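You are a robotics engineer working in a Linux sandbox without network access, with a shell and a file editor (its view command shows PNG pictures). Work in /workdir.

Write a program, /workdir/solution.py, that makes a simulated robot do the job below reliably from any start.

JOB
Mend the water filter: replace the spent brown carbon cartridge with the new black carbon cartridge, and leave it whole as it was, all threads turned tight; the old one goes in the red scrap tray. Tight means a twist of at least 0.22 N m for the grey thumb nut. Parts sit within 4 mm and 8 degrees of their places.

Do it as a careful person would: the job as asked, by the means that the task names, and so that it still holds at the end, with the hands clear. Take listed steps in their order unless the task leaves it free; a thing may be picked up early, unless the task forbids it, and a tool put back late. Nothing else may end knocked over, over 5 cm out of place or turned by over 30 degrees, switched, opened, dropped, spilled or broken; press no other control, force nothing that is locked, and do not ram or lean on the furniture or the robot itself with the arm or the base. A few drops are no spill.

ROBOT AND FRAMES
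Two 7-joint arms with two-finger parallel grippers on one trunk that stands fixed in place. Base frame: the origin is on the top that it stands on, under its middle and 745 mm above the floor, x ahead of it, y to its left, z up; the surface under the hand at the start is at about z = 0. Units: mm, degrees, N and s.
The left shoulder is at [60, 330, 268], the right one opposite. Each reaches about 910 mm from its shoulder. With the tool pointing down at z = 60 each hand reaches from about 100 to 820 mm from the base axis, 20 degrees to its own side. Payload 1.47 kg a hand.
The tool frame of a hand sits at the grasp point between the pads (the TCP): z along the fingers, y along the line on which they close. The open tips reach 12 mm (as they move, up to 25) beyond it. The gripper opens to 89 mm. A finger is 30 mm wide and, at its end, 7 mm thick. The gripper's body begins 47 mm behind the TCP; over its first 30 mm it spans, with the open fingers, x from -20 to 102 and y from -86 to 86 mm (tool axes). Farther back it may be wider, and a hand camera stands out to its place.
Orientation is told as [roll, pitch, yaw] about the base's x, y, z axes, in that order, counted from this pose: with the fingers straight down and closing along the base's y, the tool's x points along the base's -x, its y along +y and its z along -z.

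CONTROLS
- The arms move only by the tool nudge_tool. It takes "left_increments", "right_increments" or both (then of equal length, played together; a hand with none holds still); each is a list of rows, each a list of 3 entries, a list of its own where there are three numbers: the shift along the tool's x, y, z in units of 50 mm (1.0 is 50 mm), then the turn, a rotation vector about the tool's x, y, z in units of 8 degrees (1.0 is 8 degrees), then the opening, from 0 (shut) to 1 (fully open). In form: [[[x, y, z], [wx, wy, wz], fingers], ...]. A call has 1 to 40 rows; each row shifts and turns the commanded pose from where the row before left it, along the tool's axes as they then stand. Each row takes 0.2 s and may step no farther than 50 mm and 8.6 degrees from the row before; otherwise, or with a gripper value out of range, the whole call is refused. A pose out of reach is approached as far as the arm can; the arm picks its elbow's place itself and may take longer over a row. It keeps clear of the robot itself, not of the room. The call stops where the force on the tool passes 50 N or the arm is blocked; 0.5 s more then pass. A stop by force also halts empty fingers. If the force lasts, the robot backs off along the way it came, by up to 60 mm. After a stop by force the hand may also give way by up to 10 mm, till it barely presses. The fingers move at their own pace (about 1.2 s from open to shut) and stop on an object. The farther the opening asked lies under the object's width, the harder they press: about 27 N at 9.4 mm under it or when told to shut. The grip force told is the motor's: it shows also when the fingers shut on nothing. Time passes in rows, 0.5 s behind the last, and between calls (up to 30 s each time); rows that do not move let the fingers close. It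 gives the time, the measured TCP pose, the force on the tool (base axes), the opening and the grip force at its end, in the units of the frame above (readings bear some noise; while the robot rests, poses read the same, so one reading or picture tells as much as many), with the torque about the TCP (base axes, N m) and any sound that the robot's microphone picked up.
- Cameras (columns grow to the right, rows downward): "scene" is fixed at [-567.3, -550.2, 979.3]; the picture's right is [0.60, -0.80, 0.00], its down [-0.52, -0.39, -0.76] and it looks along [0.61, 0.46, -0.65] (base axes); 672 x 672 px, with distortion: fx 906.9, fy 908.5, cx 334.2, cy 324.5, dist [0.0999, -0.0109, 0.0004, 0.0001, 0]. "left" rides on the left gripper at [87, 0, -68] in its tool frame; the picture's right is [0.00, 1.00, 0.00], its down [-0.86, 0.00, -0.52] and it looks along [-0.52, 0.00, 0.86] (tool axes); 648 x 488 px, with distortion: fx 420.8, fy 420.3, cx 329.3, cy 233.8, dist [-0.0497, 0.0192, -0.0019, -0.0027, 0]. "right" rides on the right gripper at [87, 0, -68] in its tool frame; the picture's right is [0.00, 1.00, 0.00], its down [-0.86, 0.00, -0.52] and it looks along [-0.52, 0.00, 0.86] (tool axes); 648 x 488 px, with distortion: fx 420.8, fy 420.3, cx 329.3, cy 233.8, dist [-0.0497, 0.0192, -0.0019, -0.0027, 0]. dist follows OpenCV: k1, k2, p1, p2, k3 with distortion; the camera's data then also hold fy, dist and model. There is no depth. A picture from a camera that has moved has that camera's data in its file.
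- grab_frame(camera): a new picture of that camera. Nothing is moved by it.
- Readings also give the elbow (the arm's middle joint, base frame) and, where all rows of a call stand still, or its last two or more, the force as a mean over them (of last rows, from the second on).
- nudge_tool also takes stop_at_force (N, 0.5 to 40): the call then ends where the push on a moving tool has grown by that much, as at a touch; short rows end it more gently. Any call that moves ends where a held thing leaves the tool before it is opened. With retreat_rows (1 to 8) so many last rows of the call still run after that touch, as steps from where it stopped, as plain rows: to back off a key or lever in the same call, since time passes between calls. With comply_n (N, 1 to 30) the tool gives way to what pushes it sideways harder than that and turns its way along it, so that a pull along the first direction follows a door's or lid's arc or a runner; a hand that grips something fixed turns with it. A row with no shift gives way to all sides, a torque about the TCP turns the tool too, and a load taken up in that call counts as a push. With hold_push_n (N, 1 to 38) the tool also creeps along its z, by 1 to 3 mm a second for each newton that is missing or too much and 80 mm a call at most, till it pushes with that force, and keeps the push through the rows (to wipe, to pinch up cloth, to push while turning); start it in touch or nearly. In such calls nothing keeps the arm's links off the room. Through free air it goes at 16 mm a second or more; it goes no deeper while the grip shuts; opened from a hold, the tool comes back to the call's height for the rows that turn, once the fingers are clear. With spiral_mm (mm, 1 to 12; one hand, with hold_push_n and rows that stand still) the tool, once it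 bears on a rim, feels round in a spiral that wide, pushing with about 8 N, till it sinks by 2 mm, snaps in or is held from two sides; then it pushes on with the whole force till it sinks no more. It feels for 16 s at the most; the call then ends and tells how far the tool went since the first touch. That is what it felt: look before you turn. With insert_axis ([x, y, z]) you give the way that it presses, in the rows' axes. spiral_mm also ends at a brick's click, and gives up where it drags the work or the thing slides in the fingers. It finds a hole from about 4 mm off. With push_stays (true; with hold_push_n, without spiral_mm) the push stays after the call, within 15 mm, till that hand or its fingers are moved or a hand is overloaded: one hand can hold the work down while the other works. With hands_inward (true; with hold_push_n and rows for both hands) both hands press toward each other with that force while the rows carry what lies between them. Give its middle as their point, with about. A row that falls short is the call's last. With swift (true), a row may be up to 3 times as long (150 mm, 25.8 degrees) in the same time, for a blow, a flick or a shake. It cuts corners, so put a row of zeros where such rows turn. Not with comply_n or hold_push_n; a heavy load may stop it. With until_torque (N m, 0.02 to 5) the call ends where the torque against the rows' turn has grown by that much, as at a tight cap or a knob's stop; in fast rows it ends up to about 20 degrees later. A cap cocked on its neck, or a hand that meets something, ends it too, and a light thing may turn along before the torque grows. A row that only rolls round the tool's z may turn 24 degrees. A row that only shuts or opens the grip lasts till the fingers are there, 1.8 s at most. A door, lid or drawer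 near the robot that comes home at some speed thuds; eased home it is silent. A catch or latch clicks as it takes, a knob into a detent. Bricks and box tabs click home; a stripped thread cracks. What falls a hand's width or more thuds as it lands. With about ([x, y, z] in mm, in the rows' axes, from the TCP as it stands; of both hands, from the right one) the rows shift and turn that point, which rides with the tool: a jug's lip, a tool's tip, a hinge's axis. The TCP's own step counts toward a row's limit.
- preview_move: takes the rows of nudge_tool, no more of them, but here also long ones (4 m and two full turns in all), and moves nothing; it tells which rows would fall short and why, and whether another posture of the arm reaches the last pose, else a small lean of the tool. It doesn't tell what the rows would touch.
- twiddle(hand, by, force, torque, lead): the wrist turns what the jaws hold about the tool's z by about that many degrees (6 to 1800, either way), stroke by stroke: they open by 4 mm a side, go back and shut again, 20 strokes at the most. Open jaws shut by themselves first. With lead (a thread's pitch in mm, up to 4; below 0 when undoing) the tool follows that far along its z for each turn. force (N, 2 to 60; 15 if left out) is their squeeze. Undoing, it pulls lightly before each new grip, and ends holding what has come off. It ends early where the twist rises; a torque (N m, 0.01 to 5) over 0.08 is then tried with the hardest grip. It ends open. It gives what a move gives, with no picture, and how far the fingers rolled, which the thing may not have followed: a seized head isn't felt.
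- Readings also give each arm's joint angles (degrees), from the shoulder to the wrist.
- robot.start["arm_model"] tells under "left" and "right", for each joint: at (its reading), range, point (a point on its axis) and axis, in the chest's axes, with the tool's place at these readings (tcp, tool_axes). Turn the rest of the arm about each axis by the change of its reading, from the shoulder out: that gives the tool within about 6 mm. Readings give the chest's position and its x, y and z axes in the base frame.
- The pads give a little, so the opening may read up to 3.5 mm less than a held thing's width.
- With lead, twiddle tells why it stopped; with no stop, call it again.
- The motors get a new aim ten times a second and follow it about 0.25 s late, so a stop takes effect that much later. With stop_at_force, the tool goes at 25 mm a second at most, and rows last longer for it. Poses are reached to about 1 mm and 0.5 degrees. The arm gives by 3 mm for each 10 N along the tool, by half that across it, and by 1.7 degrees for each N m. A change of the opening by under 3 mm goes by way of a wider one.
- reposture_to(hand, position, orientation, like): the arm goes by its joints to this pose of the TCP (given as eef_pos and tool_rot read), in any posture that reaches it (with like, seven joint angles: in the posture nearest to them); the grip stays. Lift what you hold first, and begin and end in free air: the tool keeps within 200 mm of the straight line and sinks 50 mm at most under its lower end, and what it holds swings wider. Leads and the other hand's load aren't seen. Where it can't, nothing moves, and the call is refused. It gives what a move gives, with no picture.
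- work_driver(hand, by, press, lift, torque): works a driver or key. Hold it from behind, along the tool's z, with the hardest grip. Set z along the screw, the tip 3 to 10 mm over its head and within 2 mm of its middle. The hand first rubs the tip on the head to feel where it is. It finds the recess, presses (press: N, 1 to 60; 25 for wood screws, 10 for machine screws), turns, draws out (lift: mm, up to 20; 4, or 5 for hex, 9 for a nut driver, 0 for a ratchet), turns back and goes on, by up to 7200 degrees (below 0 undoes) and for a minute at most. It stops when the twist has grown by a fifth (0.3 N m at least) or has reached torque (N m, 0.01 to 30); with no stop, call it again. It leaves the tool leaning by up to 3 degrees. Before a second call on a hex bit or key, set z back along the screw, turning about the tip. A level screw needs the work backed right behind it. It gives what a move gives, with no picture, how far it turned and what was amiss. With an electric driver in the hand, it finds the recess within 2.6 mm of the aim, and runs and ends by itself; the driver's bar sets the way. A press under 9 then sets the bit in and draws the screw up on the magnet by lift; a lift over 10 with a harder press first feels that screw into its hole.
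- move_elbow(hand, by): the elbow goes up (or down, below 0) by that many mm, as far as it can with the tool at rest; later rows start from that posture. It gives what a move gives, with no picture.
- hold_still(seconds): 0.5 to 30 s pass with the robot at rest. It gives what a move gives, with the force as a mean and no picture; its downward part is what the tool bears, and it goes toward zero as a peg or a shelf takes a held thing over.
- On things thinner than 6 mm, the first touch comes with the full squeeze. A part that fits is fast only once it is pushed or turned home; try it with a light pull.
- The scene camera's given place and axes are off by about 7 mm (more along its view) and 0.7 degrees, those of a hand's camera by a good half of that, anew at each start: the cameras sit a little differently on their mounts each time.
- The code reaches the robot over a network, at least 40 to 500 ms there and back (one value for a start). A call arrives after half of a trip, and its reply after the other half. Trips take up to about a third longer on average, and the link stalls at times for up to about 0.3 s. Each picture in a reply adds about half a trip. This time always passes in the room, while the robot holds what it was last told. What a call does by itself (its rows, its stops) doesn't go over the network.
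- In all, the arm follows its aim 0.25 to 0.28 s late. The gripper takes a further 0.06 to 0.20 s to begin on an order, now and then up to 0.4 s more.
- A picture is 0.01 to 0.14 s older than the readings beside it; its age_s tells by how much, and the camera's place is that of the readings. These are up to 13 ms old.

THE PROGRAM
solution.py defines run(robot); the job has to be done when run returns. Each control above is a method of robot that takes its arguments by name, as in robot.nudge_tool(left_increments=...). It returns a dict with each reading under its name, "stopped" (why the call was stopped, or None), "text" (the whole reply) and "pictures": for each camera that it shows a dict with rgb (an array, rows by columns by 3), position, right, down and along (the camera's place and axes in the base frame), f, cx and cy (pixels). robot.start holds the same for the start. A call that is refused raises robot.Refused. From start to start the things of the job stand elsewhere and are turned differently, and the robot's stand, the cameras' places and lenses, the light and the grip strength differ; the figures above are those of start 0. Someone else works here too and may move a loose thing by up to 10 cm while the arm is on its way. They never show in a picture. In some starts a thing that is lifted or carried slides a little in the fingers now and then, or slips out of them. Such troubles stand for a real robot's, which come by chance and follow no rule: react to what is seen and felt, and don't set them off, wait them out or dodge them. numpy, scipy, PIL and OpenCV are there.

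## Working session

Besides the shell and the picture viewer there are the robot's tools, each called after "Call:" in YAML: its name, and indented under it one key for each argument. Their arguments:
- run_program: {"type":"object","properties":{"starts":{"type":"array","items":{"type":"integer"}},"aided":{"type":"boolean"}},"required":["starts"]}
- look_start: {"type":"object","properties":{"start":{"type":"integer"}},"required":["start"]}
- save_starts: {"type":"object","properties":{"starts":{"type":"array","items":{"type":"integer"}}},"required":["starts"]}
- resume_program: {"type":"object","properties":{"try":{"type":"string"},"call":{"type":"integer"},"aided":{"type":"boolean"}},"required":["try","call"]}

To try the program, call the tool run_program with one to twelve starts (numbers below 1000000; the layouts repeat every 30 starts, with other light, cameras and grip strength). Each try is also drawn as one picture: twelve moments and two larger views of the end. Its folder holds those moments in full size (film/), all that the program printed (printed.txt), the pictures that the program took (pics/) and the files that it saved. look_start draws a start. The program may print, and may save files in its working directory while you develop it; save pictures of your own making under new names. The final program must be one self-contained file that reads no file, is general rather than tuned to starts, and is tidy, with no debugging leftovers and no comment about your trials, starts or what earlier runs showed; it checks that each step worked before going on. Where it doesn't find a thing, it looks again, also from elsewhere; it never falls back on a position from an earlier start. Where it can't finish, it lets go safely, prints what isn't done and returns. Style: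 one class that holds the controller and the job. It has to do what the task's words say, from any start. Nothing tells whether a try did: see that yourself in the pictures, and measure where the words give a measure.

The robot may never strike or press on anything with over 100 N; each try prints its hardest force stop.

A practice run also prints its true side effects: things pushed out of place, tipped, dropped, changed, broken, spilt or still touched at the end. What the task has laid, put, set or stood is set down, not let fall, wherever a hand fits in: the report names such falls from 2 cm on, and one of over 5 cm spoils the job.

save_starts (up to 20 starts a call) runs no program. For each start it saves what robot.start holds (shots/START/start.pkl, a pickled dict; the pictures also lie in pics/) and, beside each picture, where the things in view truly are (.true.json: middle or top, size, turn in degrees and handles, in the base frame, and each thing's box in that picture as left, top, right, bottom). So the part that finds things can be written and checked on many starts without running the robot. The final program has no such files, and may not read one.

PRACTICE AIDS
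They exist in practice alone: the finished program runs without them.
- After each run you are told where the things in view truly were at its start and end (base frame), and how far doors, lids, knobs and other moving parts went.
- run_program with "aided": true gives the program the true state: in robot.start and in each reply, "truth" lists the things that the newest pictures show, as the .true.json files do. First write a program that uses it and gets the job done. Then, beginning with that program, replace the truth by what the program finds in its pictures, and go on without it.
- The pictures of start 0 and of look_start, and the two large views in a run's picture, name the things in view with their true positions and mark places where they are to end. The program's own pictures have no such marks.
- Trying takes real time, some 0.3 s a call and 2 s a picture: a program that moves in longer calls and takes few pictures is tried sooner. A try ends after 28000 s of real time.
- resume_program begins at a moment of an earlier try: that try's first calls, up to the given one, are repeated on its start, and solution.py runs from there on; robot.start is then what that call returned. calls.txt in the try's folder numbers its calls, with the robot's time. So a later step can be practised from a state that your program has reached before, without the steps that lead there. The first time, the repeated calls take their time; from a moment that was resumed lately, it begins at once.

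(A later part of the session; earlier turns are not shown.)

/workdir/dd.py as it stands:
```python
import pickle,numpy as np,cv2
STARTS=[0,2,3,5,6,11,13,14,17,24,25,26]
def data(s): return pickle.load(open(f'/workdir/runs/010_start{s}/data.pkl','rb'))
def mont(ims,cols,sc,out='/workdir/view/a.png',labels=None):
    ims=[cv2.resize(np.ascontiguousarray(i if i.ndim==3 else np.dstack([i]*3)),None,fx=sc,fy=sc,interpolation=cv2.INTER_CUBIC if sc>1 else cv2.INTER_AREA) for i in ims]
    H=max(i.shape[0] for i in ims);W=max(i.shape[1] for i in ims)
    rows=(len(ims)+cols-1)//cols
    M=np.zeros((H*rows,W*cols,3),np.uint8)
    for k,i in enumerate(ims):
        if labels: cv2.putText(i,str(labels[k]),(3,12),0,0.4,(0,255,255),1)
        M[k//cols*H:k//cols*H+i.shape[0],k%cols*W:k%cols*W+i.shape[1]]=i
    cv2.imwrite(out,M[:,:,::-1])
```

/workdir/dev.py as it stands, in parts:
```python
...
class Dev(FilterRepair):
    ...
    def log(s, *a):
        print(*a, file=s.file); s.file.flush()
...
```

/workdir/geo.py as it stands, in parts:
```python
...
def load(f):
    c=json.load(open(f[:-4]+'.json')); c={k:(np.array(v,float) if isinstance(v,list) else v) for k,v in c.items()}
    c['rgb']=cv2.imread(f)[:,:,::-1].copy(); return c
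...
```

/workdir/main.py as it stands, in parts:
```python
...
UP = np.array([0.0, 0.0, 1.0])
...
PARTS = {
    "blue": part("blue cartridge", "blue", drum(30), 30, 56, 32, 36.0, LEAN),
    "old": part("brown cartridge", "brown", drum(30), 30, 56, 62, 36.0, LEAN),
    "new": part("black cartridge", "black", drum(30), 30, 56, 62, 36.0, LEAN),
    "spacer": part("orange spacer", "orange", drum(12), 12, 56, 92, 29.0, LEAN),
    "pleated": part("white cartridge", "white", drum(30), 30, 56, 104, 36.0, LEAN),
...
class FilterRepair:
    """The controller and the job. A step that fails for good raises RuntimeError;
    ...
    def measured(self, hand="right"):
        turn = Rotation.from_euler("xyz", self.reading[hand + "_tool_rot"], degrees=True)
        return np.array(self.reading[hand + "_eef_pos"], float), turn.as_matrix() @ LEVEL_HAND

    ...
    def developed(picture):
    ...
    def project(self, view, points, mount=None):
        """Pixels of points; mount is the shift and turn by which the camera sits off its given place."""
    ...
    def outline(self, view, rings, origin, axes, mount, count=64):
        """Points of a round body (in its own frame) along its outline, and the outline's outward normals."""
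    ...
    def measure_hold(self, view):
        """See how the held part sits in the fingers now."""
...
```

```bash
cd /workdir; grep -vE '^[0-9]+ (t=|photo)' runs/011_start31/log.txt | cut -c1-230; tail -5 runs/011_start31/log.txt | cut -c1-250
```

```text
   fit [ 0.46  1.77  0.1   0.15  0.47 -0.16  1.36  3.57] [[1.0, 0.86, 0.7], [0.92, 0.81, 0.7], [0.88, 0.77, 0.56], [0.97, 0.61, 0.28], [0.98, 0.86, 0.36], [0.97, 0.83, 0.44]]
  PART new [ 232.3 -243.1    4. ] true [ 232. -242.    4.] guess [180. -60.   0.]
  PART new [ 233.2 -242.7    4. ] true [ 232. -242.    4.] guess [180. -60.   0.]
  PART new [ 233.8 -240.5    4. ] true [ 232. -242.    4.] guess [180. -60.   0.]
  SURVEY axis [205.  -39.7   0. ] spout -21.0 tray [260. 190.   4.] new [ 232.3 -243.1    4. ]
=== STEP 0 cap park call 36
  FILTER cap [204.8 -39.8   0. ] blue [205. -39.  32.] base [216.0, -37.0, 91.0] -78.0
  PART cap [205.1 -39.6 172. ] true [205. -39. 172.] guess [204.8 -39.8 172. ]
   fit [-0.7  -0.31  0.42 -0.17] [[0.75]]
  HOLD cap prior [167.8  88.1  40.7] fit [167.4  87.3  40.3] true [168.  88.  41.] tilt 0 lean -0.2
=== STEP 1 nut park call 62
  FILTER nut [204.9 -39.8   0. ] blue [205. -39.  32.] base [216.0, -37.0, 91.0] -78.0
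  PART nut [204.8 -39.7 156. ] true [205. -39. 156.] guess [204.9 -39.8 156. ]
119 preview right hand would fall short: row 12, 13 (row 12: the arm would meet the other arm; short by 10.0 mm and 7.0 degrees; another posture of the arm reaches the last pose)
120 preview right hand would fall short: row 12, 13 (row 12: the arm would meet the other arm; short by 10.0 mm and 4.0 degrees; another posture of the arm reaches the last pose)
121 preview right hand would fall short: row 12, 13 (row 12: the arm would meet the other arm; short by 10.0 mm and 7.0 degrees; another posture of the arm reaches the last pose)
122 preview right hand would fall short: row 9, 10 (row 9: the arm would meet the other arm; short by 10.0 mm and 7.0 degrees; another posture of the arm reaches the last pose)
123 preview right hand would fall short: row 9, 10, 11 (row 9: the arm would meet the other arm; short by 9.0 mm and 4.0 degrees; another posture of the arm reaches the last pose)
124 preview right hand would fall short: row 9, 10 (row 9: the arm would meet the other arm; short by 11.0 mm and 15.0 degrees; another posture of the arm reaches the last pose)
125 preview right hand would fall short: row 9, 10 (row 9: the arm would meet the other arm; short by 10.0 mm and 7.0 degrees; another posture of the arm reaches the last pose)
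126 preview right hand would fall short: row 10, 11 (row 10: the arm would meet the other arm; short by 10.0 mm and 8.0 degrees; another posture of the arm reaches the last pose)
127 preview right hand would fall short: row 10, 11, 12 (row 10: the arm would meet the robot's body; short by 18.0 mm and 7.0 degrees; another posture of the arm reaches the last pose)
128 preview right hand would fall short: row 10, 11 (row 10: the arm would meet the other arm; short by 10.0 mm and 16.0 degrees; another posture of the arm reaches the last pose)
129 preview right hand would fall short: row 10, 11 (row 10: the arm would meet the other arm; short by 10.0 mm and 8.0 degrees; another posture of the arm reaches the last pose)
130 preview right hand would fall short: row 11, 12 (row 11: the arm would meet the other arm; short by 10.0 mm and 9.0 degrees; another posture of the arm reaches the last pose)
131 preview right hand would fall short: row 11, 12 (row 11: the arm would meet the other arm; short by 10.0 mm and 4.0 degrees; another posture of the arm reaches the last pose)
132 preview right hand would fall short: row 11, 12, 13 (row 11: the arm would meet the robot's body; short by 8.0 mm and 14.0 degrees; another posture of the arm reaches the last pose)
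133 preview right hand would fall short: row 11, 12 (row 11: the arm would meet the other arm; short by 10.0 mm and 9.0 degrees; another posture of the arm reaches the last pose)
134 preview right hand would fall short: row 12, 13 (row 12: the arm would meet the other arm; short by 10.0 mm and 10.0 degrees; another posture of the arm reaches the last pose)
135 preview right hand would fall short: row 13, 14 (row 13: the arm would meet the other arm; short by 10.0 mm and 5.0 degrees; another posture of the arm reaches the last pose)
136 preview right hand would fall short: row 12, 13 (row 12: the arm would meet the other arm; short by 10.0 mm and 19.0 degrees; another posture of the arm reaches the last pose)
137 preview right hand would fall short: row 12, 13 (row 12: the arm would meet the other arm; short by 10.0 mm and 10.0 degrees; another posture of the arm reaches the last pose)
138 preview right hand would fall short: row 11 (row 11: the arm would meet the other arm; short by 10.0 mm and 3.0 degrees; another posture of the arm reaches the last pose)
   fit [-0.08 -0.69 -0.9  -0.12] [[0.3]]
  HOLD nut prior [ 361.4 -312.4   39.1] fit [ 361.4 -312.4   39.1] true [ 361. -312.   40.] tilt 0 lean 0.3
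=== STEP 2 housing park call 146
   fit [ 0.9 -0.1] [[0.36, 0.81]]
  FILTER housing [205.8 -39.9   0. ] blue [205. -39.  32.] base [216.0, -37.0, 91.0] -78.0
  PART housing [205.  -39.6  32. ] true [205. -39.  32.] guess [205.8 -39.9  32. ]
   fit [ 0.93 -0.22  0.11 -0.96] [[0.72]]
  HOLD housing prior [  70.9 -103.5   41.4] fit [  70.6 -104.8   41.3] true [  71. -103.   41.] tilt 0 lean -1.1
=== STEP 3 pleated park call 169
   fit [-0.03  0.93] [[0.52, 0.83]]
  FILTER pleated [204.9 -38.9   0. ] blue [205. -39.  32.] base [216.0, -37.0, 91.0] -78.0
  PART pleated [204.9 -39.4 104. ] true [205. -39. 104.] guess [204.9 -38.9 104. ]
198 preview right hand would fall short: row 3 (row 3: the arm would meet the other arm; short by 3.0 mm and 7.0 degrees; no clear posture reaches the last pose from here; it does with the tool turned by [10.0, 8.0, -9.0] degrees 
199 preview right hand would fall short: row 2, 3, 4, 5 (row 2: the arm would meet the other arm; short by 8.0 mm and 3.0 degrees; no clear posture reaches the last pose from here; it does with the tool turned by [10.0, 8.0, -9.0]
200 preview right hand would fall short: row 3, 4, 5 (row 3: the arm would meet the other arm; short by 2.0 mm and 9.0 degrees; no clear posture reaches the last pose from here; it does with the tool turned by [10.0, 8.0, -9.0] de
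201 preview right hand would fall short: row 3 (row 3: the arm would meet the other arm; short by 3.0 mm and 7.0 degrees; no clear posture reaches the last pose from here; it does with the tool turned by [10.0, 8.0, -9.0] degrees 
   fit [-0.26  0.04 -0.11  0.2 ] [[0.31]]
  HOLD pleated prior [ 71.9 134.4  38.4] fit [ 71.9 134.4  38.4] true [ 71. 135.  38.] tilt 2 lean 34.9
=== STEP 4 spacer park call 209
   fit [0.32 0.06] [[0.66, 0.75]]
  FILTER spacer [205.2 -39.8   0. ] blue [205. -39.  32.] base [216.0, -37.0, 91.0] -78.0
  PART spacer [204.6 -39.3  92. ] true [205. -39.  92.] guess [205.2 -39.8  92. ]
   fit [-0.25  0.15  0.07  0.18] [[0.95]]
  HOLD spacer prior [ 279.4 -392.6   40.1] fit [ 279.2 -392.8   40.2] true [ 280. -393.   40.] tilt 0 lean 35.0
=== STEP 5 old scrap call 235
   fit [-0.04  0.  ] [[0.64, 0.84]]
  FILTER old [204.8 -39.9   0. ] blue [205. -39.  32.] base [216.0, -37.0, 91.0] -78.0
  PART old [204.4 -39.1  62. ] true [205. -39.  62.] guess [204.8 -39.9  62. ]
   fit [-0.56 -0.08  0.63 -0.7 ] [[0.92]]
  HOLD old prior [260.2 189.5  43.1] fit [260.3 188.2  42.9] true [260. 191.  43.] tilt 0 lean 34.0
  HELPED
   fit [ 0.05 -0.09] [[0.77, 0.84]]
  FILTER blue [204.7 -40.    0. ] blue [205. -39.  32.] base [216.0, -37.0, 91.0] -78.0
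=== STEP 6 new install call 263
  PART new [ 232.6 -242.3    4. ] true [ 232. -242.    4.] guess [ 232.3 -243.1    4. ]
   fit [-2.68 -0.    2.25 -0.93] [[0.8]]
  HOLD new prior [204.5 -40.2 198.1] fit [200.6 -41.2 197.8] true [203. -40. 198.] tilt 0 lean 34.0
  HELPED
   fit [-1.52  0.25] [[0.83]]
  INPLACE True
   fit [ 0.38 -0.01] [[0.66, 0.73]]
  FILTER new [204.9 -39.5   0. ] blue [205. -39.  32.] base [216.0, -37.0, 91.0] -78.0
=== STEP 7 spacer install call 291
  PART spacer [ 278.7 -393.2    0. ] true [ 279. -393.    0.] guess [ 279.2 -393.4    0. ]
   fit [-0.7  -0.21  0.22  0.09] [[0.88]]
  HOLD spacer prior [204.2 -37.9 198.5] fit [203.6 -37.9 198.7] true [205. -38. 199.] tilt 0 lean 35.6
   fit [0.49 0.25] [[0.89]]
  INPLACE True
   fit [-0.63 -0.09] [[0.53, 0.81]]
  FILTER spacer [205.1 -39.7   0. ] blue [205. -39.  32.] base [216.0, -37.0, 91.0] -78.0
=== STEP 8 pleated install call 317
318 preview right hand would fall short: row 8, 9 (row 8: the arm would meet the other arm; short by 5.0 mm and 1.0 degrees; no clear posture reaches the last pose from here; it does with the tool turned by [10.0, 8.0, -9.0] degre
  PART pleated [ 71.3 134.1   0. ] true [ 72. 134.   0.] guess [ 71.7 134.5   0. ]
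   fit [ 0.59  1.89 -0.98 10.82] [[0.41]]
  HOLD pleated prior [206.  -38.3 198.5] fit [207.5 -30.4 199. ] true [206. -38. 198.] tilt 1 lean 46.1
  HELPED
   fit [-0.62  1.64] [[0.97]]
  INPLACE True
   fit [0.33 0.71] [[0.52, 0.8]]
  FILTER pleated [204.7 -38.7   0. ] blue [205. -39.  32.] base [216.0, -37.0, 91.0] -78.0
=== STEP 9 housing install call 344
  PART housing [  72.6 -102.6    0. ] true [  73. -102.    0.] guess [  72.2 -102.8    0. ]
352 t=405/669 nudge right_i=1 p[72.4, -102.8, 136.5] r[-1, 0, -93] F[-0.7, -0.2, -0.6] T-0.01 w48.0 q[-65, 52, 149, 169, -26, 62, 21] 
353 t=406/670 nudge right_i=1 p[73.5, -102.4, 136.5] r[-1, 0, -93] F[-0.1, 0.2, -0.3] T-0.02 w48.0 q[-66, 52, 149, 168, -26, 62, 21] 
354 t=406/671 nudge right_i=1 p[72.4, -102.7, 136.4] r[-1, 0, -93] F[0.1, 0.5, 0.3] T-0.01 w48.0 q[-65, 52, 149, 169, -26, 62, 21] 
355 t=408/672 nudge right_i=1 p[72.4, -102.7, 136.5] r[-1, 0, -93] F[0.5, 0.2, 0.4] T-0.01 w29.5 q[-65, 52, 149, 169, -26, 62, 21] 
356 t=409/673 nudge right_i=3 p[72.0, -103.8, 161.8] r[-1, 0, -93] F[0.4, 0.3, -0.8] T0.0 w29.5 q[-65, 54, 152, 166, -24, 67, 20] 
```

```bash
cd /workdir; grep -E '^[0-9]+ t=|STEP' runs/011_start31/log.txt | sed -E 's/nudge right_i=//; s/ F\[.*\] T/ T/' | cut -c1-150 | awk 'NR<=112' | grep -vE ' 1 p' 
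```

```text
1 t=2/1 8 left_in=8 p[327.4, -215.1, 430.3] r[0, 0, 0] T-0.01 w88.8 q[64, -37, -24, 112, -14, 102, -139] 
2 t=5/3 repos hand=left positio=[265.0, 560.0, 430.0] p[327.4, -215.3, 430.0] r[0, 0, 0] T-0.01 w88.8 q[64, -37, -24, 112, -14, 102, -139] 
3 t=7/4 repos hand=right positio=[367.0, -339.0, 420.0] p[367.2, -339.1, 419.7] r[0, 31, -80] T-0.01 w88.8 q[4, -23, -21, 110, 21, 105, -111] 
7 t=10/9 5 p[270.5, -225.1, 419.6] r[0, 31, -40] T-0.02 w88.8 q[17, -30, -10, 115, 20, 115, -126] 
10 t=13/12 8 p[280.4, 92.7, 419.6] r[0, 31, -10] T0.01 w88.8 q[37, 14, 14, 71, 25, 109, -114] 
14 t=16/17 8 p[204.3, -43.6, 320.9] r[0, 8, -9] T0.01 w88.8 q[38, -30, 15, 128, 14, 85, -122] 
18 t=19/21 6 p[203.6, -42.5, 245.7] r[0, 0, 5] T0.0 w88.8 q[42, -32, 18, 142, 10, 69, -131] 
22 t=23/28 13 p[204.1, -43.3, 246.1] r[0, 0, -76] T0.0 w88.8 q[23, -37, 33, 141, 20, 72, -60] 
26 t=27/34 9 p[204.0, -43.8, 225.4] r[0, -22, -117] T0.02 w88.8 q[5, -18, 53, 126, 11, 87, -12] 
30 t=30/39 9 p[202.8, -43.3, 244.6] r[0, 0, -157] T0.0 w88.8 q[7, -46, 45, 140, 31, 78, 11] 
34 t=34/45 13 p[203.8, -43.1, 244.9] r[0, 0, 122] T-0.05 w88.8 q[-11, -61, 52, 138, 44, 89, 79] 
=== STEP 0 cap park call 36
38 t=38/51 6 p[204.8, -39.5, 250.4] r[0, 0, 154] T0.01 w88.8 q[-5, -54, 50, 138, 39, 85, 52] 
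42 t=43/58 14 p[204.6, -40.3, 259.8] r[0, 0, -117] T-0.01 w69.9 q[15, -40, 38, 138, 24, 76, -23] 
45 t=45/62 3 p[204.3, -39.8, 221.4] r[0, 0, -117] T0.01 w39.7 q[16, -39, 41, 143, 26, 70, -23] 
49 t=49/66 5 stop_at=4.0 p[205.6, -40.3, 200.6] r[0, 0, -117] T0.01 w39.7 q[16, -37, 42, 146, 26, 66, -23] 
54 t=54/76 3 p[205.7, -38.5, 224.0] r[0, 0, -117] T0.0 w21.6 q[15, -39, 41, 143, 26, 70, -23] heard: pop
56 t=57/83 9 p[167.4, 88.1, 69.1] r[0, 0, -94] T-0.03 w21.6 q[15, 17, 60, 135, -24, 38, 8] 
59 t=59/86 2 p[167.7, 89.1, 45.9] r[0, 0, -94] T-0.01 w21.6 q[20, 21, 54, 135, -30, 36, 12] 
60 t=60/89 6 stop_at=4.0 p[169.1, 88.8, 28.4] r[0, 0, -95] T-0.01 w21.6 q[23, 24, 51, 135, -34, 34, 14] stopped in row 6 (right hand): the force on th
62 t=63/93 3 p[168.2, 88.4, 56.6] r[0, 0, -95] T0.0 w39.7 q[18, 19, 56, 135, -27, 37, 10] 
=== STEP 1 nut park call 62
64 t=65/95 10 p[204.3, -39.2, 250.1] r[0, 0, -87] T-0.01 w88.5 q[18, -38, 37, 140, 23, 74, -51] 
68 t=68/101 6 p[204.7, -39.5, 243.9] r[0, 0, -116] T0.01 w69.6 q[12, -41, 42, 140, 27, 75, -25] 
71 t=70/104 3 p[203.9, -40.1, 205.3] r[0, 0, -116] T-0.01 w55.6 q[12, -40, 45, 145, 29, 68, -26] 
75 t=74/109 5 stop_at=4.0 p[205.4, -39.8, 184.2] r[0, 0, -116] T0.03 w55.6 q[12, -38, 47, 147, 30, 64, -26] 
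82 t=80/126 6 p[205.1, -39.5, 183.8] r[0, 0, 18] T-0.03 w37.6 q[39, -28, 23, 149, 12, 58, -146] 
84 t=84/132 12 p[205.8, -39.0, 183.2] r[0, 0, 108] T0.0 w48.5 q[-12, -63, 61, 145, 52, 82, 91] 
86 t=88/150 12 p[205.7, -39.2, 184.3] r[0, 0, 19] T-0.02 w37.8 q[39, -28, 23, 149, 13, 58, -146] 
88 t=93/160 12 p[204.7, -38.9, 184.7] r[0, 0, 108] T-0.01 w49.5 q[-12, -63, 61, 144, 51, 83, 91] 
90 t=97/179 12 p[205.9, -39.2, 185.8] r[0, 0, 18] T-0.04 w37.1 q[40, -28, 22, 149, 12, 58, -145] 
92 t=101/185 12 p[204.9, -38.8, 186.1] r[0, 0, 108] T0.0 w49.4 q[-12, -62, 61, 144, 51, 83, 91] 
94 t=106/203 12 p[206.2, -39.1, 187.2] r[0, 0, 18] T-0.03 w37.1 q[40, -28, 22, 148, 12, 58, -145] 
96 t=110/209 12 p[205.0, -38.1, 187.0] r[0, 0, 108] T-0.02 w49.4 q[-12, -62, 61, 144, 51, 83, 91] 
98 t=114/222 12 p[206.4, -39.2, 187.6] r[0, 0, 19] T-0.05 w37.3 q[40, -28, 22, 148, 12, 58, -145] 
100 t=118/227 12 p[204.9, -39.8, 188.6] r[0, 0, 108] T0.03 w49.3 q[-12, -62, 60, 144, 51, 84, 91] 
102 t=123/242 12 p[205.5, -39.4, 189.8] r[0, 0, 18] T-0.03 w36.8 q[41, -28, 21, 148, 12, 59, -145] 
104 t=127/247 12 p[204.7, -38.9, 189.7] r[0, 0, 108] T0.02 w49.2 q[-12, -63, 60, 144, 51, 84, 91] 
106 t=131/261 12 p[206.2, -39.2, 190.5] r[0, 0, 19] T-0.04 w36.9 q[40, -28, 22, 148, 12, 59, -145] 
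108 t=135/265 12 p[204.8, -39.3, 190.9] r[0, 0, 108] T-0.01 w48.9 q[-12, -63, 60, 144, 51, 84, 91] 
110 t=140/279 12 p[205.8, -39.2, 191.8] r[0, 0, 18] T-0.06 w36.8 q[40, -28, 22, 148, 12, 59, -145] 
112 t=144/284 12 p[205.1, -38.8, 192.3] r[0, 0, 108] T0.0 w49.0 q[-12, -62, 60, 144, 51, 84, 91] 
114 t=149/297 12 p[205.6, -39.1, 193.0] r[0, 0, 19] T-0.02 w37.0 q[42, -28, 20, 148, 11, 59, -145] 
115 t=150/301 3 p[205.6, -39.1, 193.0] r[0, 0, 19] T-0.03 w37.0 q[42, -28, 20, 148, 11, 59, -145] 
116 t=151/305 3 p[205.4, -39.3, 194.8] r[0, 0, 19] T0.01 w37.0 q[42, -28, 20, 148, 11, 59, -145] 
118 t=153/310 4 p[204.7, -39.6, 224.6] r[0, 0, 18] T0.02 w37.0 q[40, -31, 21, 144, 12, 65, -145] 
140 t=162/336 30 p[360.4, -312.8, 68.4] r[0, 0, -177] T0.01 w37.0 q[-28, -17, 34, 162, 17, 33, -12] 
143 t=164/341 2 p[360.1, -312.5, 45.7] r[0, 0, -177] T-0.02 w37.0 q[-29, -11, 36, 163, 15, 27, -11] 
144 t=166/343 6 stop_at=4.0 p[359.0, -312.0, 28.4] r[0, 0, -177] T0.01 w37.0 q[-31, -7, 37, 164, 11, 22, -8] stopped in row 6 (right hand): the force 
146 t=169/346 3 p[359.2, -311.7, 57.5] r[0, 0, -177] T-0.04 w55.8 q[-28, -14, 35, 162, 16, 31, -11] 
=== STEP 2 housing park call 146
148 t=172/349 14 p[203.3, -40.4, 250.7] r[0, 0, -177] T-0.02 w89.0 q[1, -49, 48, 139, 35, 81, 27] 
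152 t=176/354 10 p[205.6, -39.7, 228.3] r[0, 0, -117] T0.01 w70.2 q[14, -39, 41, 142, 26, 71, -24] 
155 t=178/357 3 p[206.2, -37.6, 190.4] r[0, 0, -117] T0.01 w48.1 q[13, -37, 45, 147, 28, 64, -24] 
157 t=180/359 5 stop_at=4.0 p[204.3, -40.2, 167.9] r[0, 0, -117] T0.01 w48.1 q[14, -36, 47, 150, 30, 60, -24] 
161 t=187/372 17 p[205.9, -38.7, 330.6] r[0, 0, -117] T-0.04 w29.3 q[13, -39, 35, 127, 22, 87, -22] 
163 t=190/377 10 p[70.8, -102.9, 177.2] r[0, 0, -94] T0.0 w29.3 q[38, -67, 42, 162, 39, 81, -36] 
```

View /workdir/runs/011_start31/film.png

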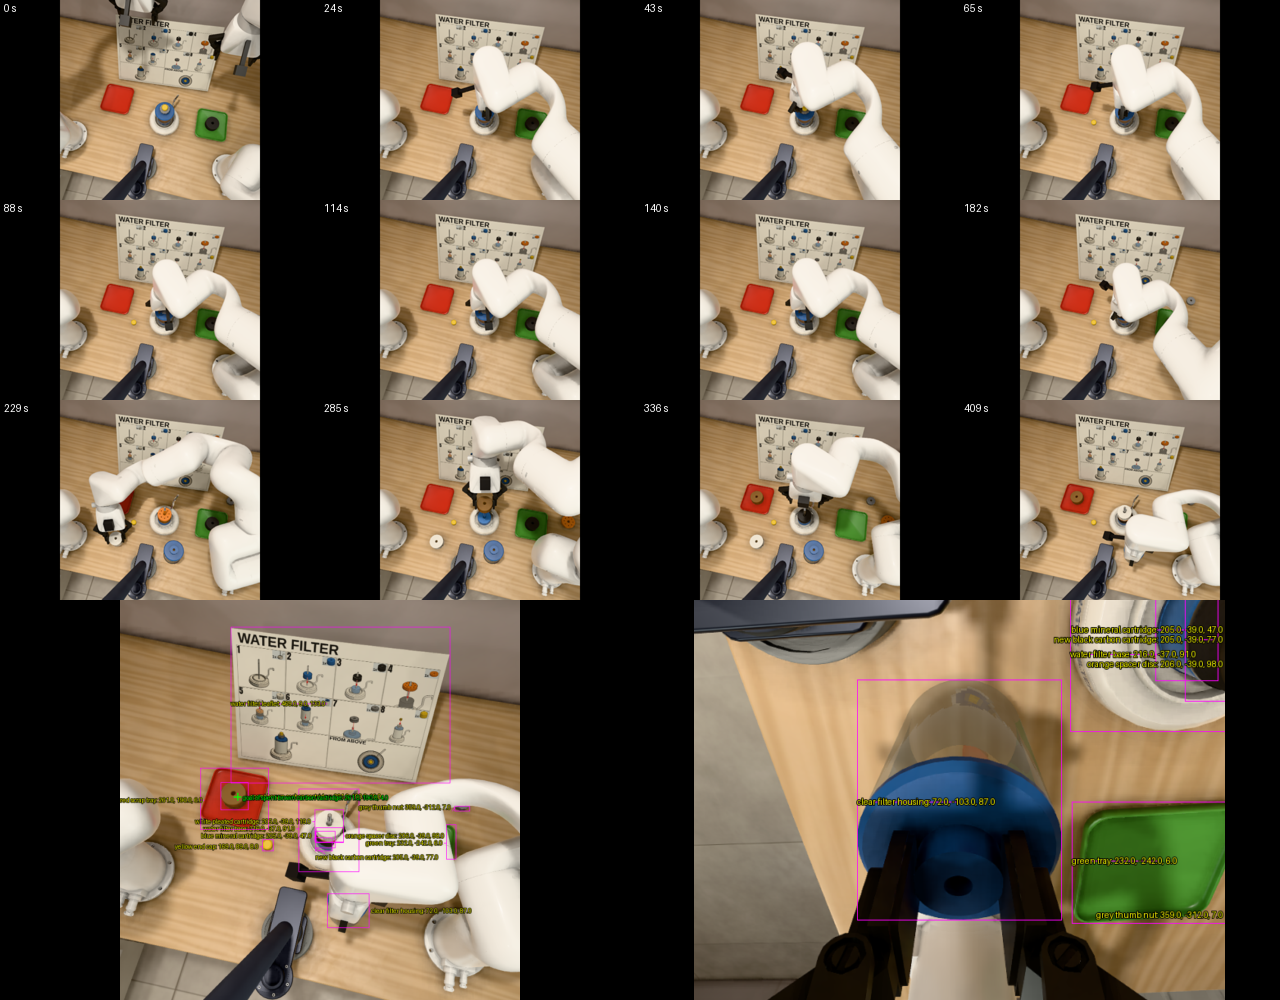

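```bash
cd /workdir; cat > fk.py <<'E'
import pickle,numpy as np,re,sys
from scipy.spatial.transform import Rotation as Rot
st=pickle.load(open('/workdir/shots/1/start.pkl','rb')); M=st['arm_model']
def fk(q,h='right'):
    m=M[h]; J=m['joints'] if 'joints' in m else m
    R=np.eye(3); t=np.zeros(3); P=[]
    for k in range(7):
        j=J[k]; p=np.array(j['point']); P.append(R@p+t)
        r=Rot.from_rotvec(np.array(j['axis'])*(q[k]-j['at']),degrees=True).as_matrix()
        t=t+R@(p-r@p); R=R@r
    P.append(R@np.array(m['tcp'])+t)
    return np.array(P)+[0,0,268]
if __name__=='__main__':
    for f in sys.argv[1:]:
        last=None
        for l in open(f):
            if 'STEP' in l: print(l.strip())
            m=re.match(r'(\d+) t=.* p(\[.*?\]) r(\[.*?\]).* q(\[.*?\])',l)
            if m:
                q=np.array(eval(m[4])); P=fk(q)
                if (last is None or np.abs(P[3]-last).max()>60): print(m[1],np.round(eval(m[2])),m[3],q,'elbow',P[3].round()); last=P[3]
E
python3 -c "
from fk import *
print(M['right']); print(st['right_elbow'],fk(st['right_joint angles']).round())"; python3 fk.py runs/011_start31/log.txt | awk 'NR>12' | grep -v -E '^(8|9|10|11)[0-9] '
```

```text
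{'at': [62.1, -35.98, -24.98, 126.14, -14.37, 87.32, -137.88], 'range': [[-175.0, 175.0], [-116.0, 118.0], [-175.0, 175.0], [-3.0, 181.0], [-175.0, 175.0], [-95.0, 178.0], [-175.0, 175.0]], 'point': [[60.0, -330.0, 0.0], [60.0, -330.0, 0.0], [-20.5, -482.1, 237.1], [17.1, -458.5, 265.1], [286.3, -240.8, 323.9], [286.3, -240.8, 323.9], [342.6, -189.9, 226.9]], 'axis': [[0.0, 0.0, 1.0], [-0.8838, 0.4679, 0.0], [-0.2749, -0.5192, 0.8092], [-0.6412, 0.7262, 0.2481], [0.7407, 0.6701, -0.0471], [-0.6709, 0.7416, 0.0002], [-0.0004, -0.0001, -1.0]], 'slides': [False, False, False, False, False, False, False], 'tcp': [342.6, -189.9, 77.1], 'tool_axes': [[-1.0, -0.0003, 0.0004], [-0.0003, 1.0, -0.0001], [-0.0004, -0.0001, -1.0]]}Traceback (most recent call last):
  File "<string>", line 3, in <module>
    print(M['right']); print(st['right_elbow'],fk(st['right_joint angles']).round())
                                               ~~^^^^^^^^^^^^^^^^^^^^^^^^^^
  File "/workdir/fk.py", line 8, in fk
    j=J[k]; p=np.array(j['point']); P.append(R@p+t)
      ~^^^
KeyError: 0
Traceback (most recent call last):
  File "/workdir/fk.py", line 20, in <module>
    q=np.array(eval(m[4])); P=fk(q)
                              ~~^^^
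  File "/workdir/fk.py", line 8, in fk
    j=J[k]; p=np.array(j['point']); P.append(R@p+t)
      ~^^^
KeyError: 0
```

```bash
cd /workdir; python3 - <<'E'
s=open('fk.py').read()
s=s.replace("j=J[k];","j={n:m[n][k] for n in ('point','axis','at')};").replace("J=m['joints'] if 'joints' in m else m","pass")
open('fk.py','w').write(s)
E
python3 fk.py runs/011_start31/log.txt | awk 'NR>12' | grep -v -E '^(8|9|10|11)[0-9] ' | tr -s ' '
```

```text
140 [ 360. -313. 68.] [0, 0, -177] [-28 -17 34 162 17 33 -12] elbow [ 35. -283. 561.]
=== STEP 2 housing park call 146
148 [203. -40. 251.] [0, 0, -177] [ 1 -49 48 139 35 81 27] elbow [-139. -295. 487.]
163 [ 71. -103. 177.] [0, 0, -94] [ 38 -67 42 162 39 81 -36] elbow [-162. -459. 418.]
=== STEP 3 pleated park call 169
171 [204. -40. 249.] [0, 0, -87] [ 18 -38 37 140 23 74 -51] elbow [ -90. -346. 525.]
175 [207. -38. 184.] [0, -35, -156] [-14 1 66 124 15 86 24] elbow [ 97. -290. 561.]
187 [ 466. -302. 272.] [0, -35, -177] [-31 22 44 88 -9 110 11] elbow [ 203. -373. 526.]
197 [ 82. 136. 64.] [2, -34, -163] [ 29 41 52 112 -3 60 63] elbow [ 229. -189. 468.]
=== STEP 4 spacer park call 209
211 [202. -38. 255.] [1, 1, -176] [ 10 -43 43 138 27 78 34] elbow [-115. -325. 509.]
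217 [208. -39. 166.] [1, -35, -168] [ -1 0 51 129 19 82 28] elbow [ 94. -290. 561.]
232 [ 281. -393. 44.] [0, -35, -176] [-28 5 19 148 -10 62 -6] elbow [ 134. -350. 556.]
=== STEP 5 old scrap call 235
237 [205. -40. 250.] [0, 0, -177] [ 4 -46 46 139 32 79 30] elbow [-128. -305. 498.]
241 [208. -40. 144.] [0, -35, -167] [ -7 2 57 131 18 77 28] elbow [ 104. -291. 560.]
253 [260. 192. 80.] [0, -35, -81] [ 56 65 44 53 -46 110 -8] elbow [187. -76. 358.]
261 [204. -39. 250.] [0, 0, -87] [-54 49 132 139 -35 81 3] elbow [ 208. -467. 487.]
=== STEP 6 new install call 263
279 [207. -39. 234.] [0, -35, -167] [-54 20 109 124 6 88 46] elbow [ 150. -369. 549.]
289 [206. -40. 251.] [0, 0, -176] [-76 36 147 140 -19 73 78] elbow [ 121. -456. 531.]
=== STEP 7 spacer install call 291
293 [ 283. -394. 76.] [0, -36, -176] [-98 46 90 143 -42 88 26] elbow [ 83. -546. 472.]
305 [207. -37. 228.] [0, -36, -167] [-43 33 103 124 -4 87 56] elbow [ 204. -395. 520.]
315 [207. -39. 250.] [0, 0, -176] [-68 39 140 139 -24 75 82] elbow [ 149. -459. 521.]
=== STEP 8 pleated install call 317
320 [ 74. 134. 79.] [0, -35, -161] [-62 -37 129 108 54 84 24] elbow [ 1. -132. 482.]
331 [206. -35. 234.] [-1, -35, -86] [-50 0 122 116 -11 97 -20] elbow [ 76. -280. 561.]
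342 [205. -38. 250.] [0, 0, -86] [-62 42 136 138 -28 77 -3] elbow [ 171. -461. 511.]
=== STEP 9 housing install call 344
```

```bash
cd /workdir; cat > ev.py <<'E'
import pickle,glob,json,copy,sys,importlib
from main import *
from dd import mont
import geo
TRUE = dict(blue='blue mineral cartridge', old='spent brown carbon cartridge', new='new black carbon cartridge', spacer='orange spacer disc', pleated='white pleated cartridge', housing='clear filter housing', nut='grey thumb nut', cap='yellow end cap')
def events(run,kinds=None):
    for e in pickle.load(open(f'{run}/events.pkl','rb')):
        if kinds and e['kind'] not in kinds: continue
        e['run']=run; yield e
def setup(e):
    j=FilterRepair(SimpleNamespace(start=e['reading'])); j.__dict__.update(copy.deepcopy(e['state']))
    try: j.ground=pickle.load(open(e['run']+'/state0.pkl','rb'))['ground']
    except Exception:
        g=sorted(glob.glob(e['run']+'/state*.pkl'))
        if g: j.ground=pickle.load(open(g[0],'rb'))['ground']
    p=geo.load('%s/pics/%03d_right.png'%(e['run'],e['pic'])); v=j.developed(p); v.rgb=p['rgb']
    return j,v
def true(e,n):
    t=e['truth'].get(TRUE[n]); return None if t is None else np.array(t['centre'])-PARTS[n].height/2*UP
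def draw(j,v,items,box=None,gain=True,sc=2):
    im=v.rgb
    if gain: im=np.uint8(255*(im/255)**.7)
    im=cv2.resize(im,None,fx=sc,fy=sc,interpolation=cv2.INTER_CUBIC); allp=[]
    for rings,o,R,col in items:
        P,N=j.outline(v,rings,o,R,j.mount); uv=j.project(v,o+P@R.T); allp.append(uv)
        for a in uv: cv2.circle(im,tuple((a*sc+(sc-1)/2).round().astype(int)),1,col,-1)
    if box:
        c=np.vstack(allp).mean(0); c=np.clip(c,np.array(box)/2,v.size-np.array(box)/2); x0,y0=((c-np.array(box)/2)*sc).astype(int); im=im[y0:y0+box[1]*sc,x0:x0+box[0]*sc]
    return im
E
cat > t5.py <<'E'
from ev import *
ims=[];lab=[]
for r in ('runs/011_start31','runs/011_start30'):
  for e in events(r,['hold']):
    j,v=setup(e); n=j.held.name
    if n in('cap','housing','spacer') and r.endswith('30'): continue
    p,A=j.measured(); it=[(PARTS[n].rings,p+A@j.held.foot,A@j.held.axes,(255,0,0))]
    j.measure_hold(v); it.append((PARTS[n].rings,p+A@j.held.foot,A@j.held.axes,(0,255,0)))
    ims.append(draw(j,v,it,(270,220))); lab.append(n)
mont(ims[:12],4,.68,labels=lab)
E
python3 t5.py;  grep -E 'HOLD|FILTER|PART|HELP|INPL' runs/011_start30/log.txt | cut -c1-130 | tr -s ' '
```

```text
 PART new [ 102.6 -222.3 0. ] true [ 103. -221. 0.] guess [180. -60. 0.]
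 PART new [ 102.8 -221.6 0. ] true [ 103. -221. 0.] guess [180. -60. 0.]
 PART new [ 103.8 -220. 0. ] true [ 103. -221. 0.] guess [180. -60. 0.]
 FILTER cap [145.3 -8.3 0. ] blue [146. -8. 32.] base [157.0, -12.0, 91.0] -108.0
 PART cap [145.4 -8.7 172. ] true [146. -8. 172.] guess [145.3 -8.3 172. ]
 HOLD cap prior [263.5 41.9 40.5] fit [263.2 41.6 40.2] true [264. 42. 40.] tilt 0 lean -0.4
 FILTER nut [145.4 -8.7 0. ] blue [146. -8. 32.] base [157.0, -12.0, 91.0] -108.0
 PART nut [145.6 -8.5 156. ] true [146. -8. 156.] guess [145.4 -8.7 156. ]
 HOLD nut prior [103.2 118.8 41.1] fit [102.6 117. 40.2] true [103. 119. 42.] tilt 0 lean -0.0
 HELPED
 FILTER housing [145.3 -7.4 0. ] blue [146. -8. 32.] base [156.0, -12.0, 91.0] -108.0
 PART housing [145.1 -8. 32. ] true [146. -8. 32.] guess [145.3 -7.4 32. ]
 HOLD housing prior [ 265.7 -137.3 41.7] fit [ 263.6 -138.7 41.8] true [ 266. -137. 42.] tilt 0 lean -1.2
 HELPED
 FILTER pleated [145.8 -7.3 0. ] blue [146. -8. 32.] base [156.0, -12.0, 91.0] -108.0
 PART pleated [145. -7.9 104. ] true [146. -8. 104.] guess [145.8 -7.3 104. ]
 HOLD pleated prior [ 375.9 -309.3 40.7] fit [ 362.6 -311. 39.7] true [ 377. -309. 41.] tilt 0 lean 33.9
 HELPED
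 FILTER spacer [144.8 -8. 0. ] blue [146. -8. 32.] base [156.0, -12.0, 91.0] -108.0
 PART spacer [144.9 -7.9 92. ] true [146. -8. 92.] guess [144.8 -8. 92. ]
 HOLD spacer prior [216.3 327.3 38.3] fit [216.8 326.6 37.8] true [217. 327. 38.] tilt 0 lean 36.6
 FILTER old [144.8 -7.9 0. ] blue [146. -8. 32.] base [156.0, -12.0, 91.0] -108.0
 PART old [145.1 -8. 62. ] true [146. -8. 62.] guess [144.8 -7.9 62. ]
 HOLD old prior [259.9 193.4 43.4] fit [258.9 194.6 41.6] true [260. 193. 43.] tilt 0 lean 36.8
 HELPED
 FILTER blue [144.7 -7.9 0. ] blue [146. -8. 32.] base [156.0, -12.0, 91.0] -108.0
 PART new [ 102.8 -221.4 0. ] true [ 103. -221. 0.] guess [ 102.6 -222.3 0. ]
 HOLD new prior [143.8 -7.5 199.8] fit [142.5 -7.3 199.7] true [144. -8. 200.] tilt 0 lean 34.5
 INPLACE True
 FILTER new [144.9 -8.1 0. ] blue [146. -8. 32.] base [156.0, -12.0, 91.0] -108.0
 PART spacer [213.6 328.4 0. ] true [214. 328. 0.] guess [214.6 328.6 0. ]
 HOLD spacer prior [144. -9.3 197.9] fit [143.5 -9.3 198.1] true [144. -9. 198.] tilt 0 lean 34.9
 INPLACE True
 FILTER spacer [145.1 -8. 0. ] blue [146. -8. 32.] base [156.0, -12.0, 91.0] -108.0
 PART pleated [ 377.4 -311.1 0. ] true [ 378. -311. 0.] guess [ 377.3 -311.4 0. ]
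 HOLD pleated prior [144. -9.6 198.8] fit [141.9 -15.9 199.2] true [144. -9. 199.] tilt 0 lean 36.8
 HELPED
 INPLACE True
 FILTER pleated [145. -8.4 0. ] blue [146. -8. 32.] base [156.0, -12.0, 91.0] -108.0
 PART housing [ 263.8 -136.7 0. ] true [ 264. -137. 0.] guess [ 264.7 -136.2 0. ]Traceback (most recent call last):
  File "/workdir/t5.py", line 5, in <module>
    j,v=setup(e); n=j.held.name
        ~~~~~^^^
  File "/workdir/ev.py", line 16, in setup
    p=geo.load('%s/pics/%03d_right.png'%(e['run'],e['pic'])); v=j.developed(p); v.rgb=p['rgb']
  File "/workdir/geo.py", line 3, in load
    c=json.load(open(f[:-4]+'.json')); c={k:(np.array(v,float) if isinstance(v,list) else v) for k,v in c.items()}
                ~~~~^^^^^^^^^^^^^^^^
FileNotFoundError: [Errno 2] No such file or directory: 'runs/011_start31/pics/058_right.json'
```

View /workdir/view/a.png

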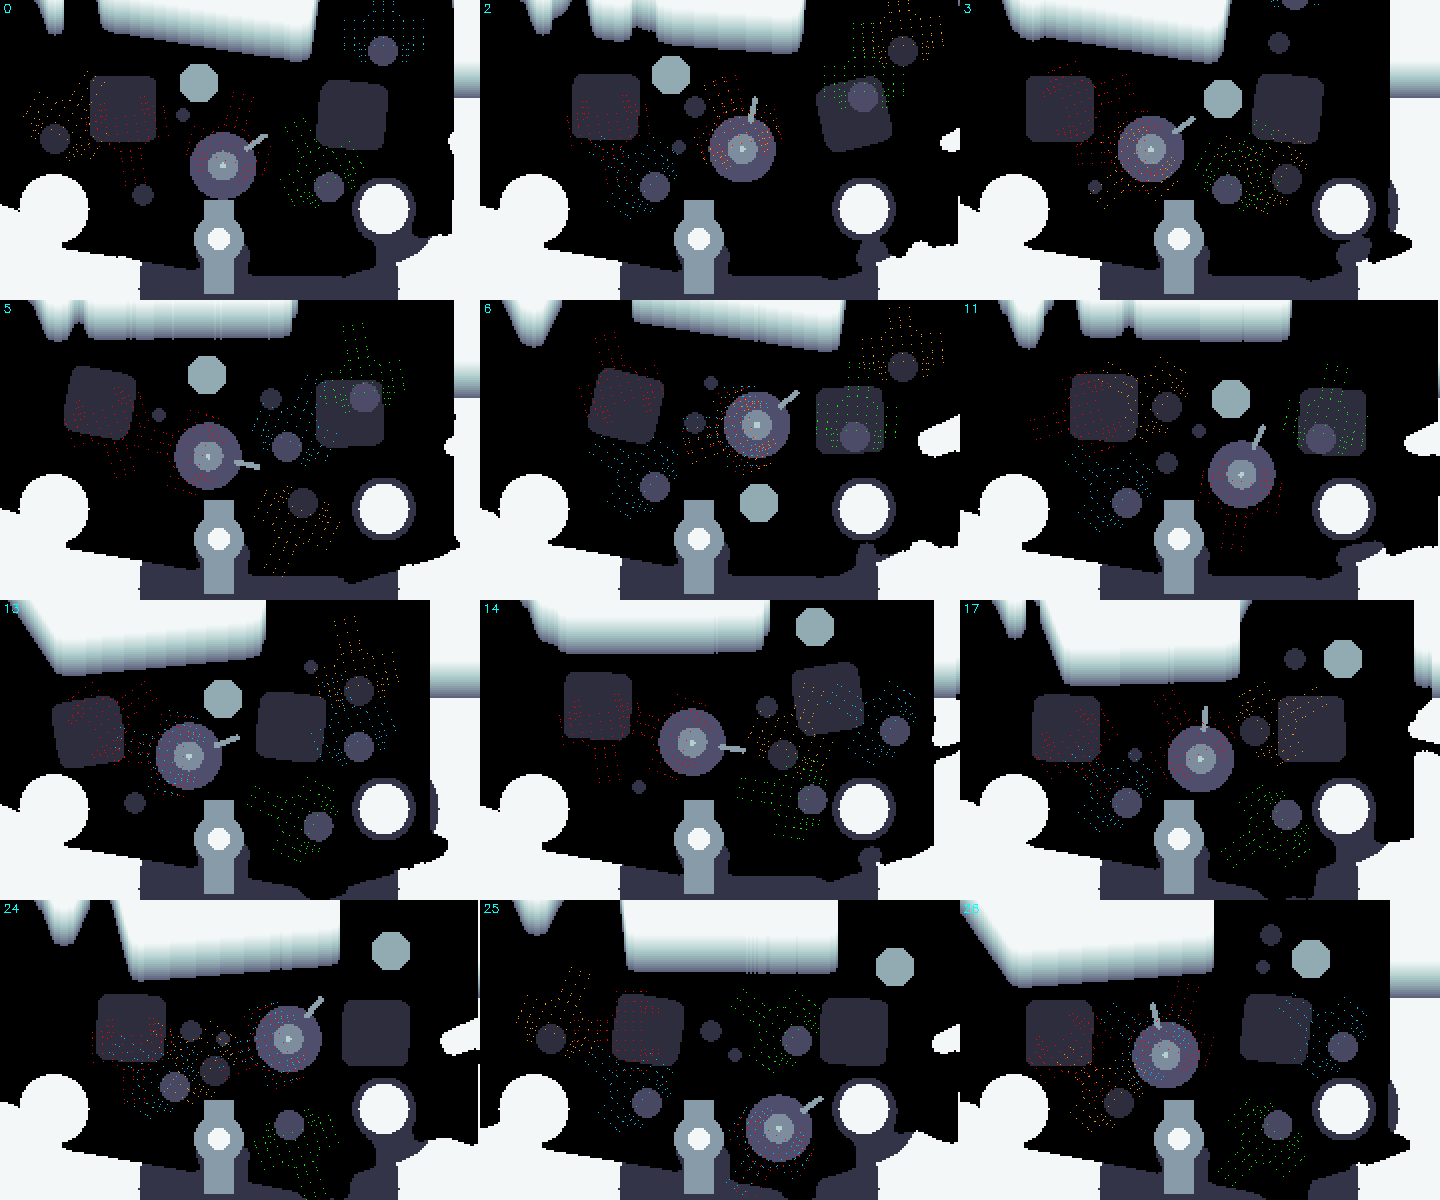

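```bash
cd /workdir; ls runs/011_start31/pics | grep right.png | cut -c1-3 | tr '\n' ' '; echo; grep photo runs/011_start31/log.txt | cut -d' ' -f1 | tr '\n' ' '; echo; head -8 runs/011_start31/calls.txt | cut -c1-150; tail -3 runs/011_start31/calls.txt | cut -c1-150
```

```text
000 007 010 014 018 023 028 032 037 041 046 051 067 077 081 166 175 179 191 200 205 235 246 250 263 272 276 289 297 302 316 328 332 345 355 360 372 384 388 
6 9 12 16 20 24 28 32 36 40 44 58 66 70 142 150 154 165 173 177 205 215 219 231 239 243 255 263 267 281 291 295 307 317 322 333 344 348 
1 2.2 s nudge_tool
2 4.8 s reposture_to
3 6.7 s reposture_to
4 7.5 s nudge_tool
5 8.2 s nudge_tool
6 8.3 s grab_frame
7 10.0 s nudge_tool
8 10.8 s nudge_tool
354 406.3 s nudge_tool
355 407.7 s nudge_tool
356 408.9 s nudge_tool
```

```bash
cd /workdir; python3 - <<'E'
s=open('ev.py').read()
s=s.replace("p=geo.load('%s/pics/%03d_right.png'%(e['run'],e['pic']))","p=geo.load(picfile(e['run'],e['pic']))")
s=s.replace("def setup(e):","""def picfile(run,n):
    calls=[int(l.split()[0]) for l in open(run+'/log.txt') if l.strip().endswith(' photo')]
    fs=sorted(glob.glob(run+'/pics/*_right.png'),key=lambda f:int(f.split('/')[-1].split('_')[0]))
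    return fs[len(fs)-len(calls)+calls.index(n)]
def setup(e):""")
open('ev.py','w').write(s)
E
python3 t5.py && echo ok
```

```text
ok
```

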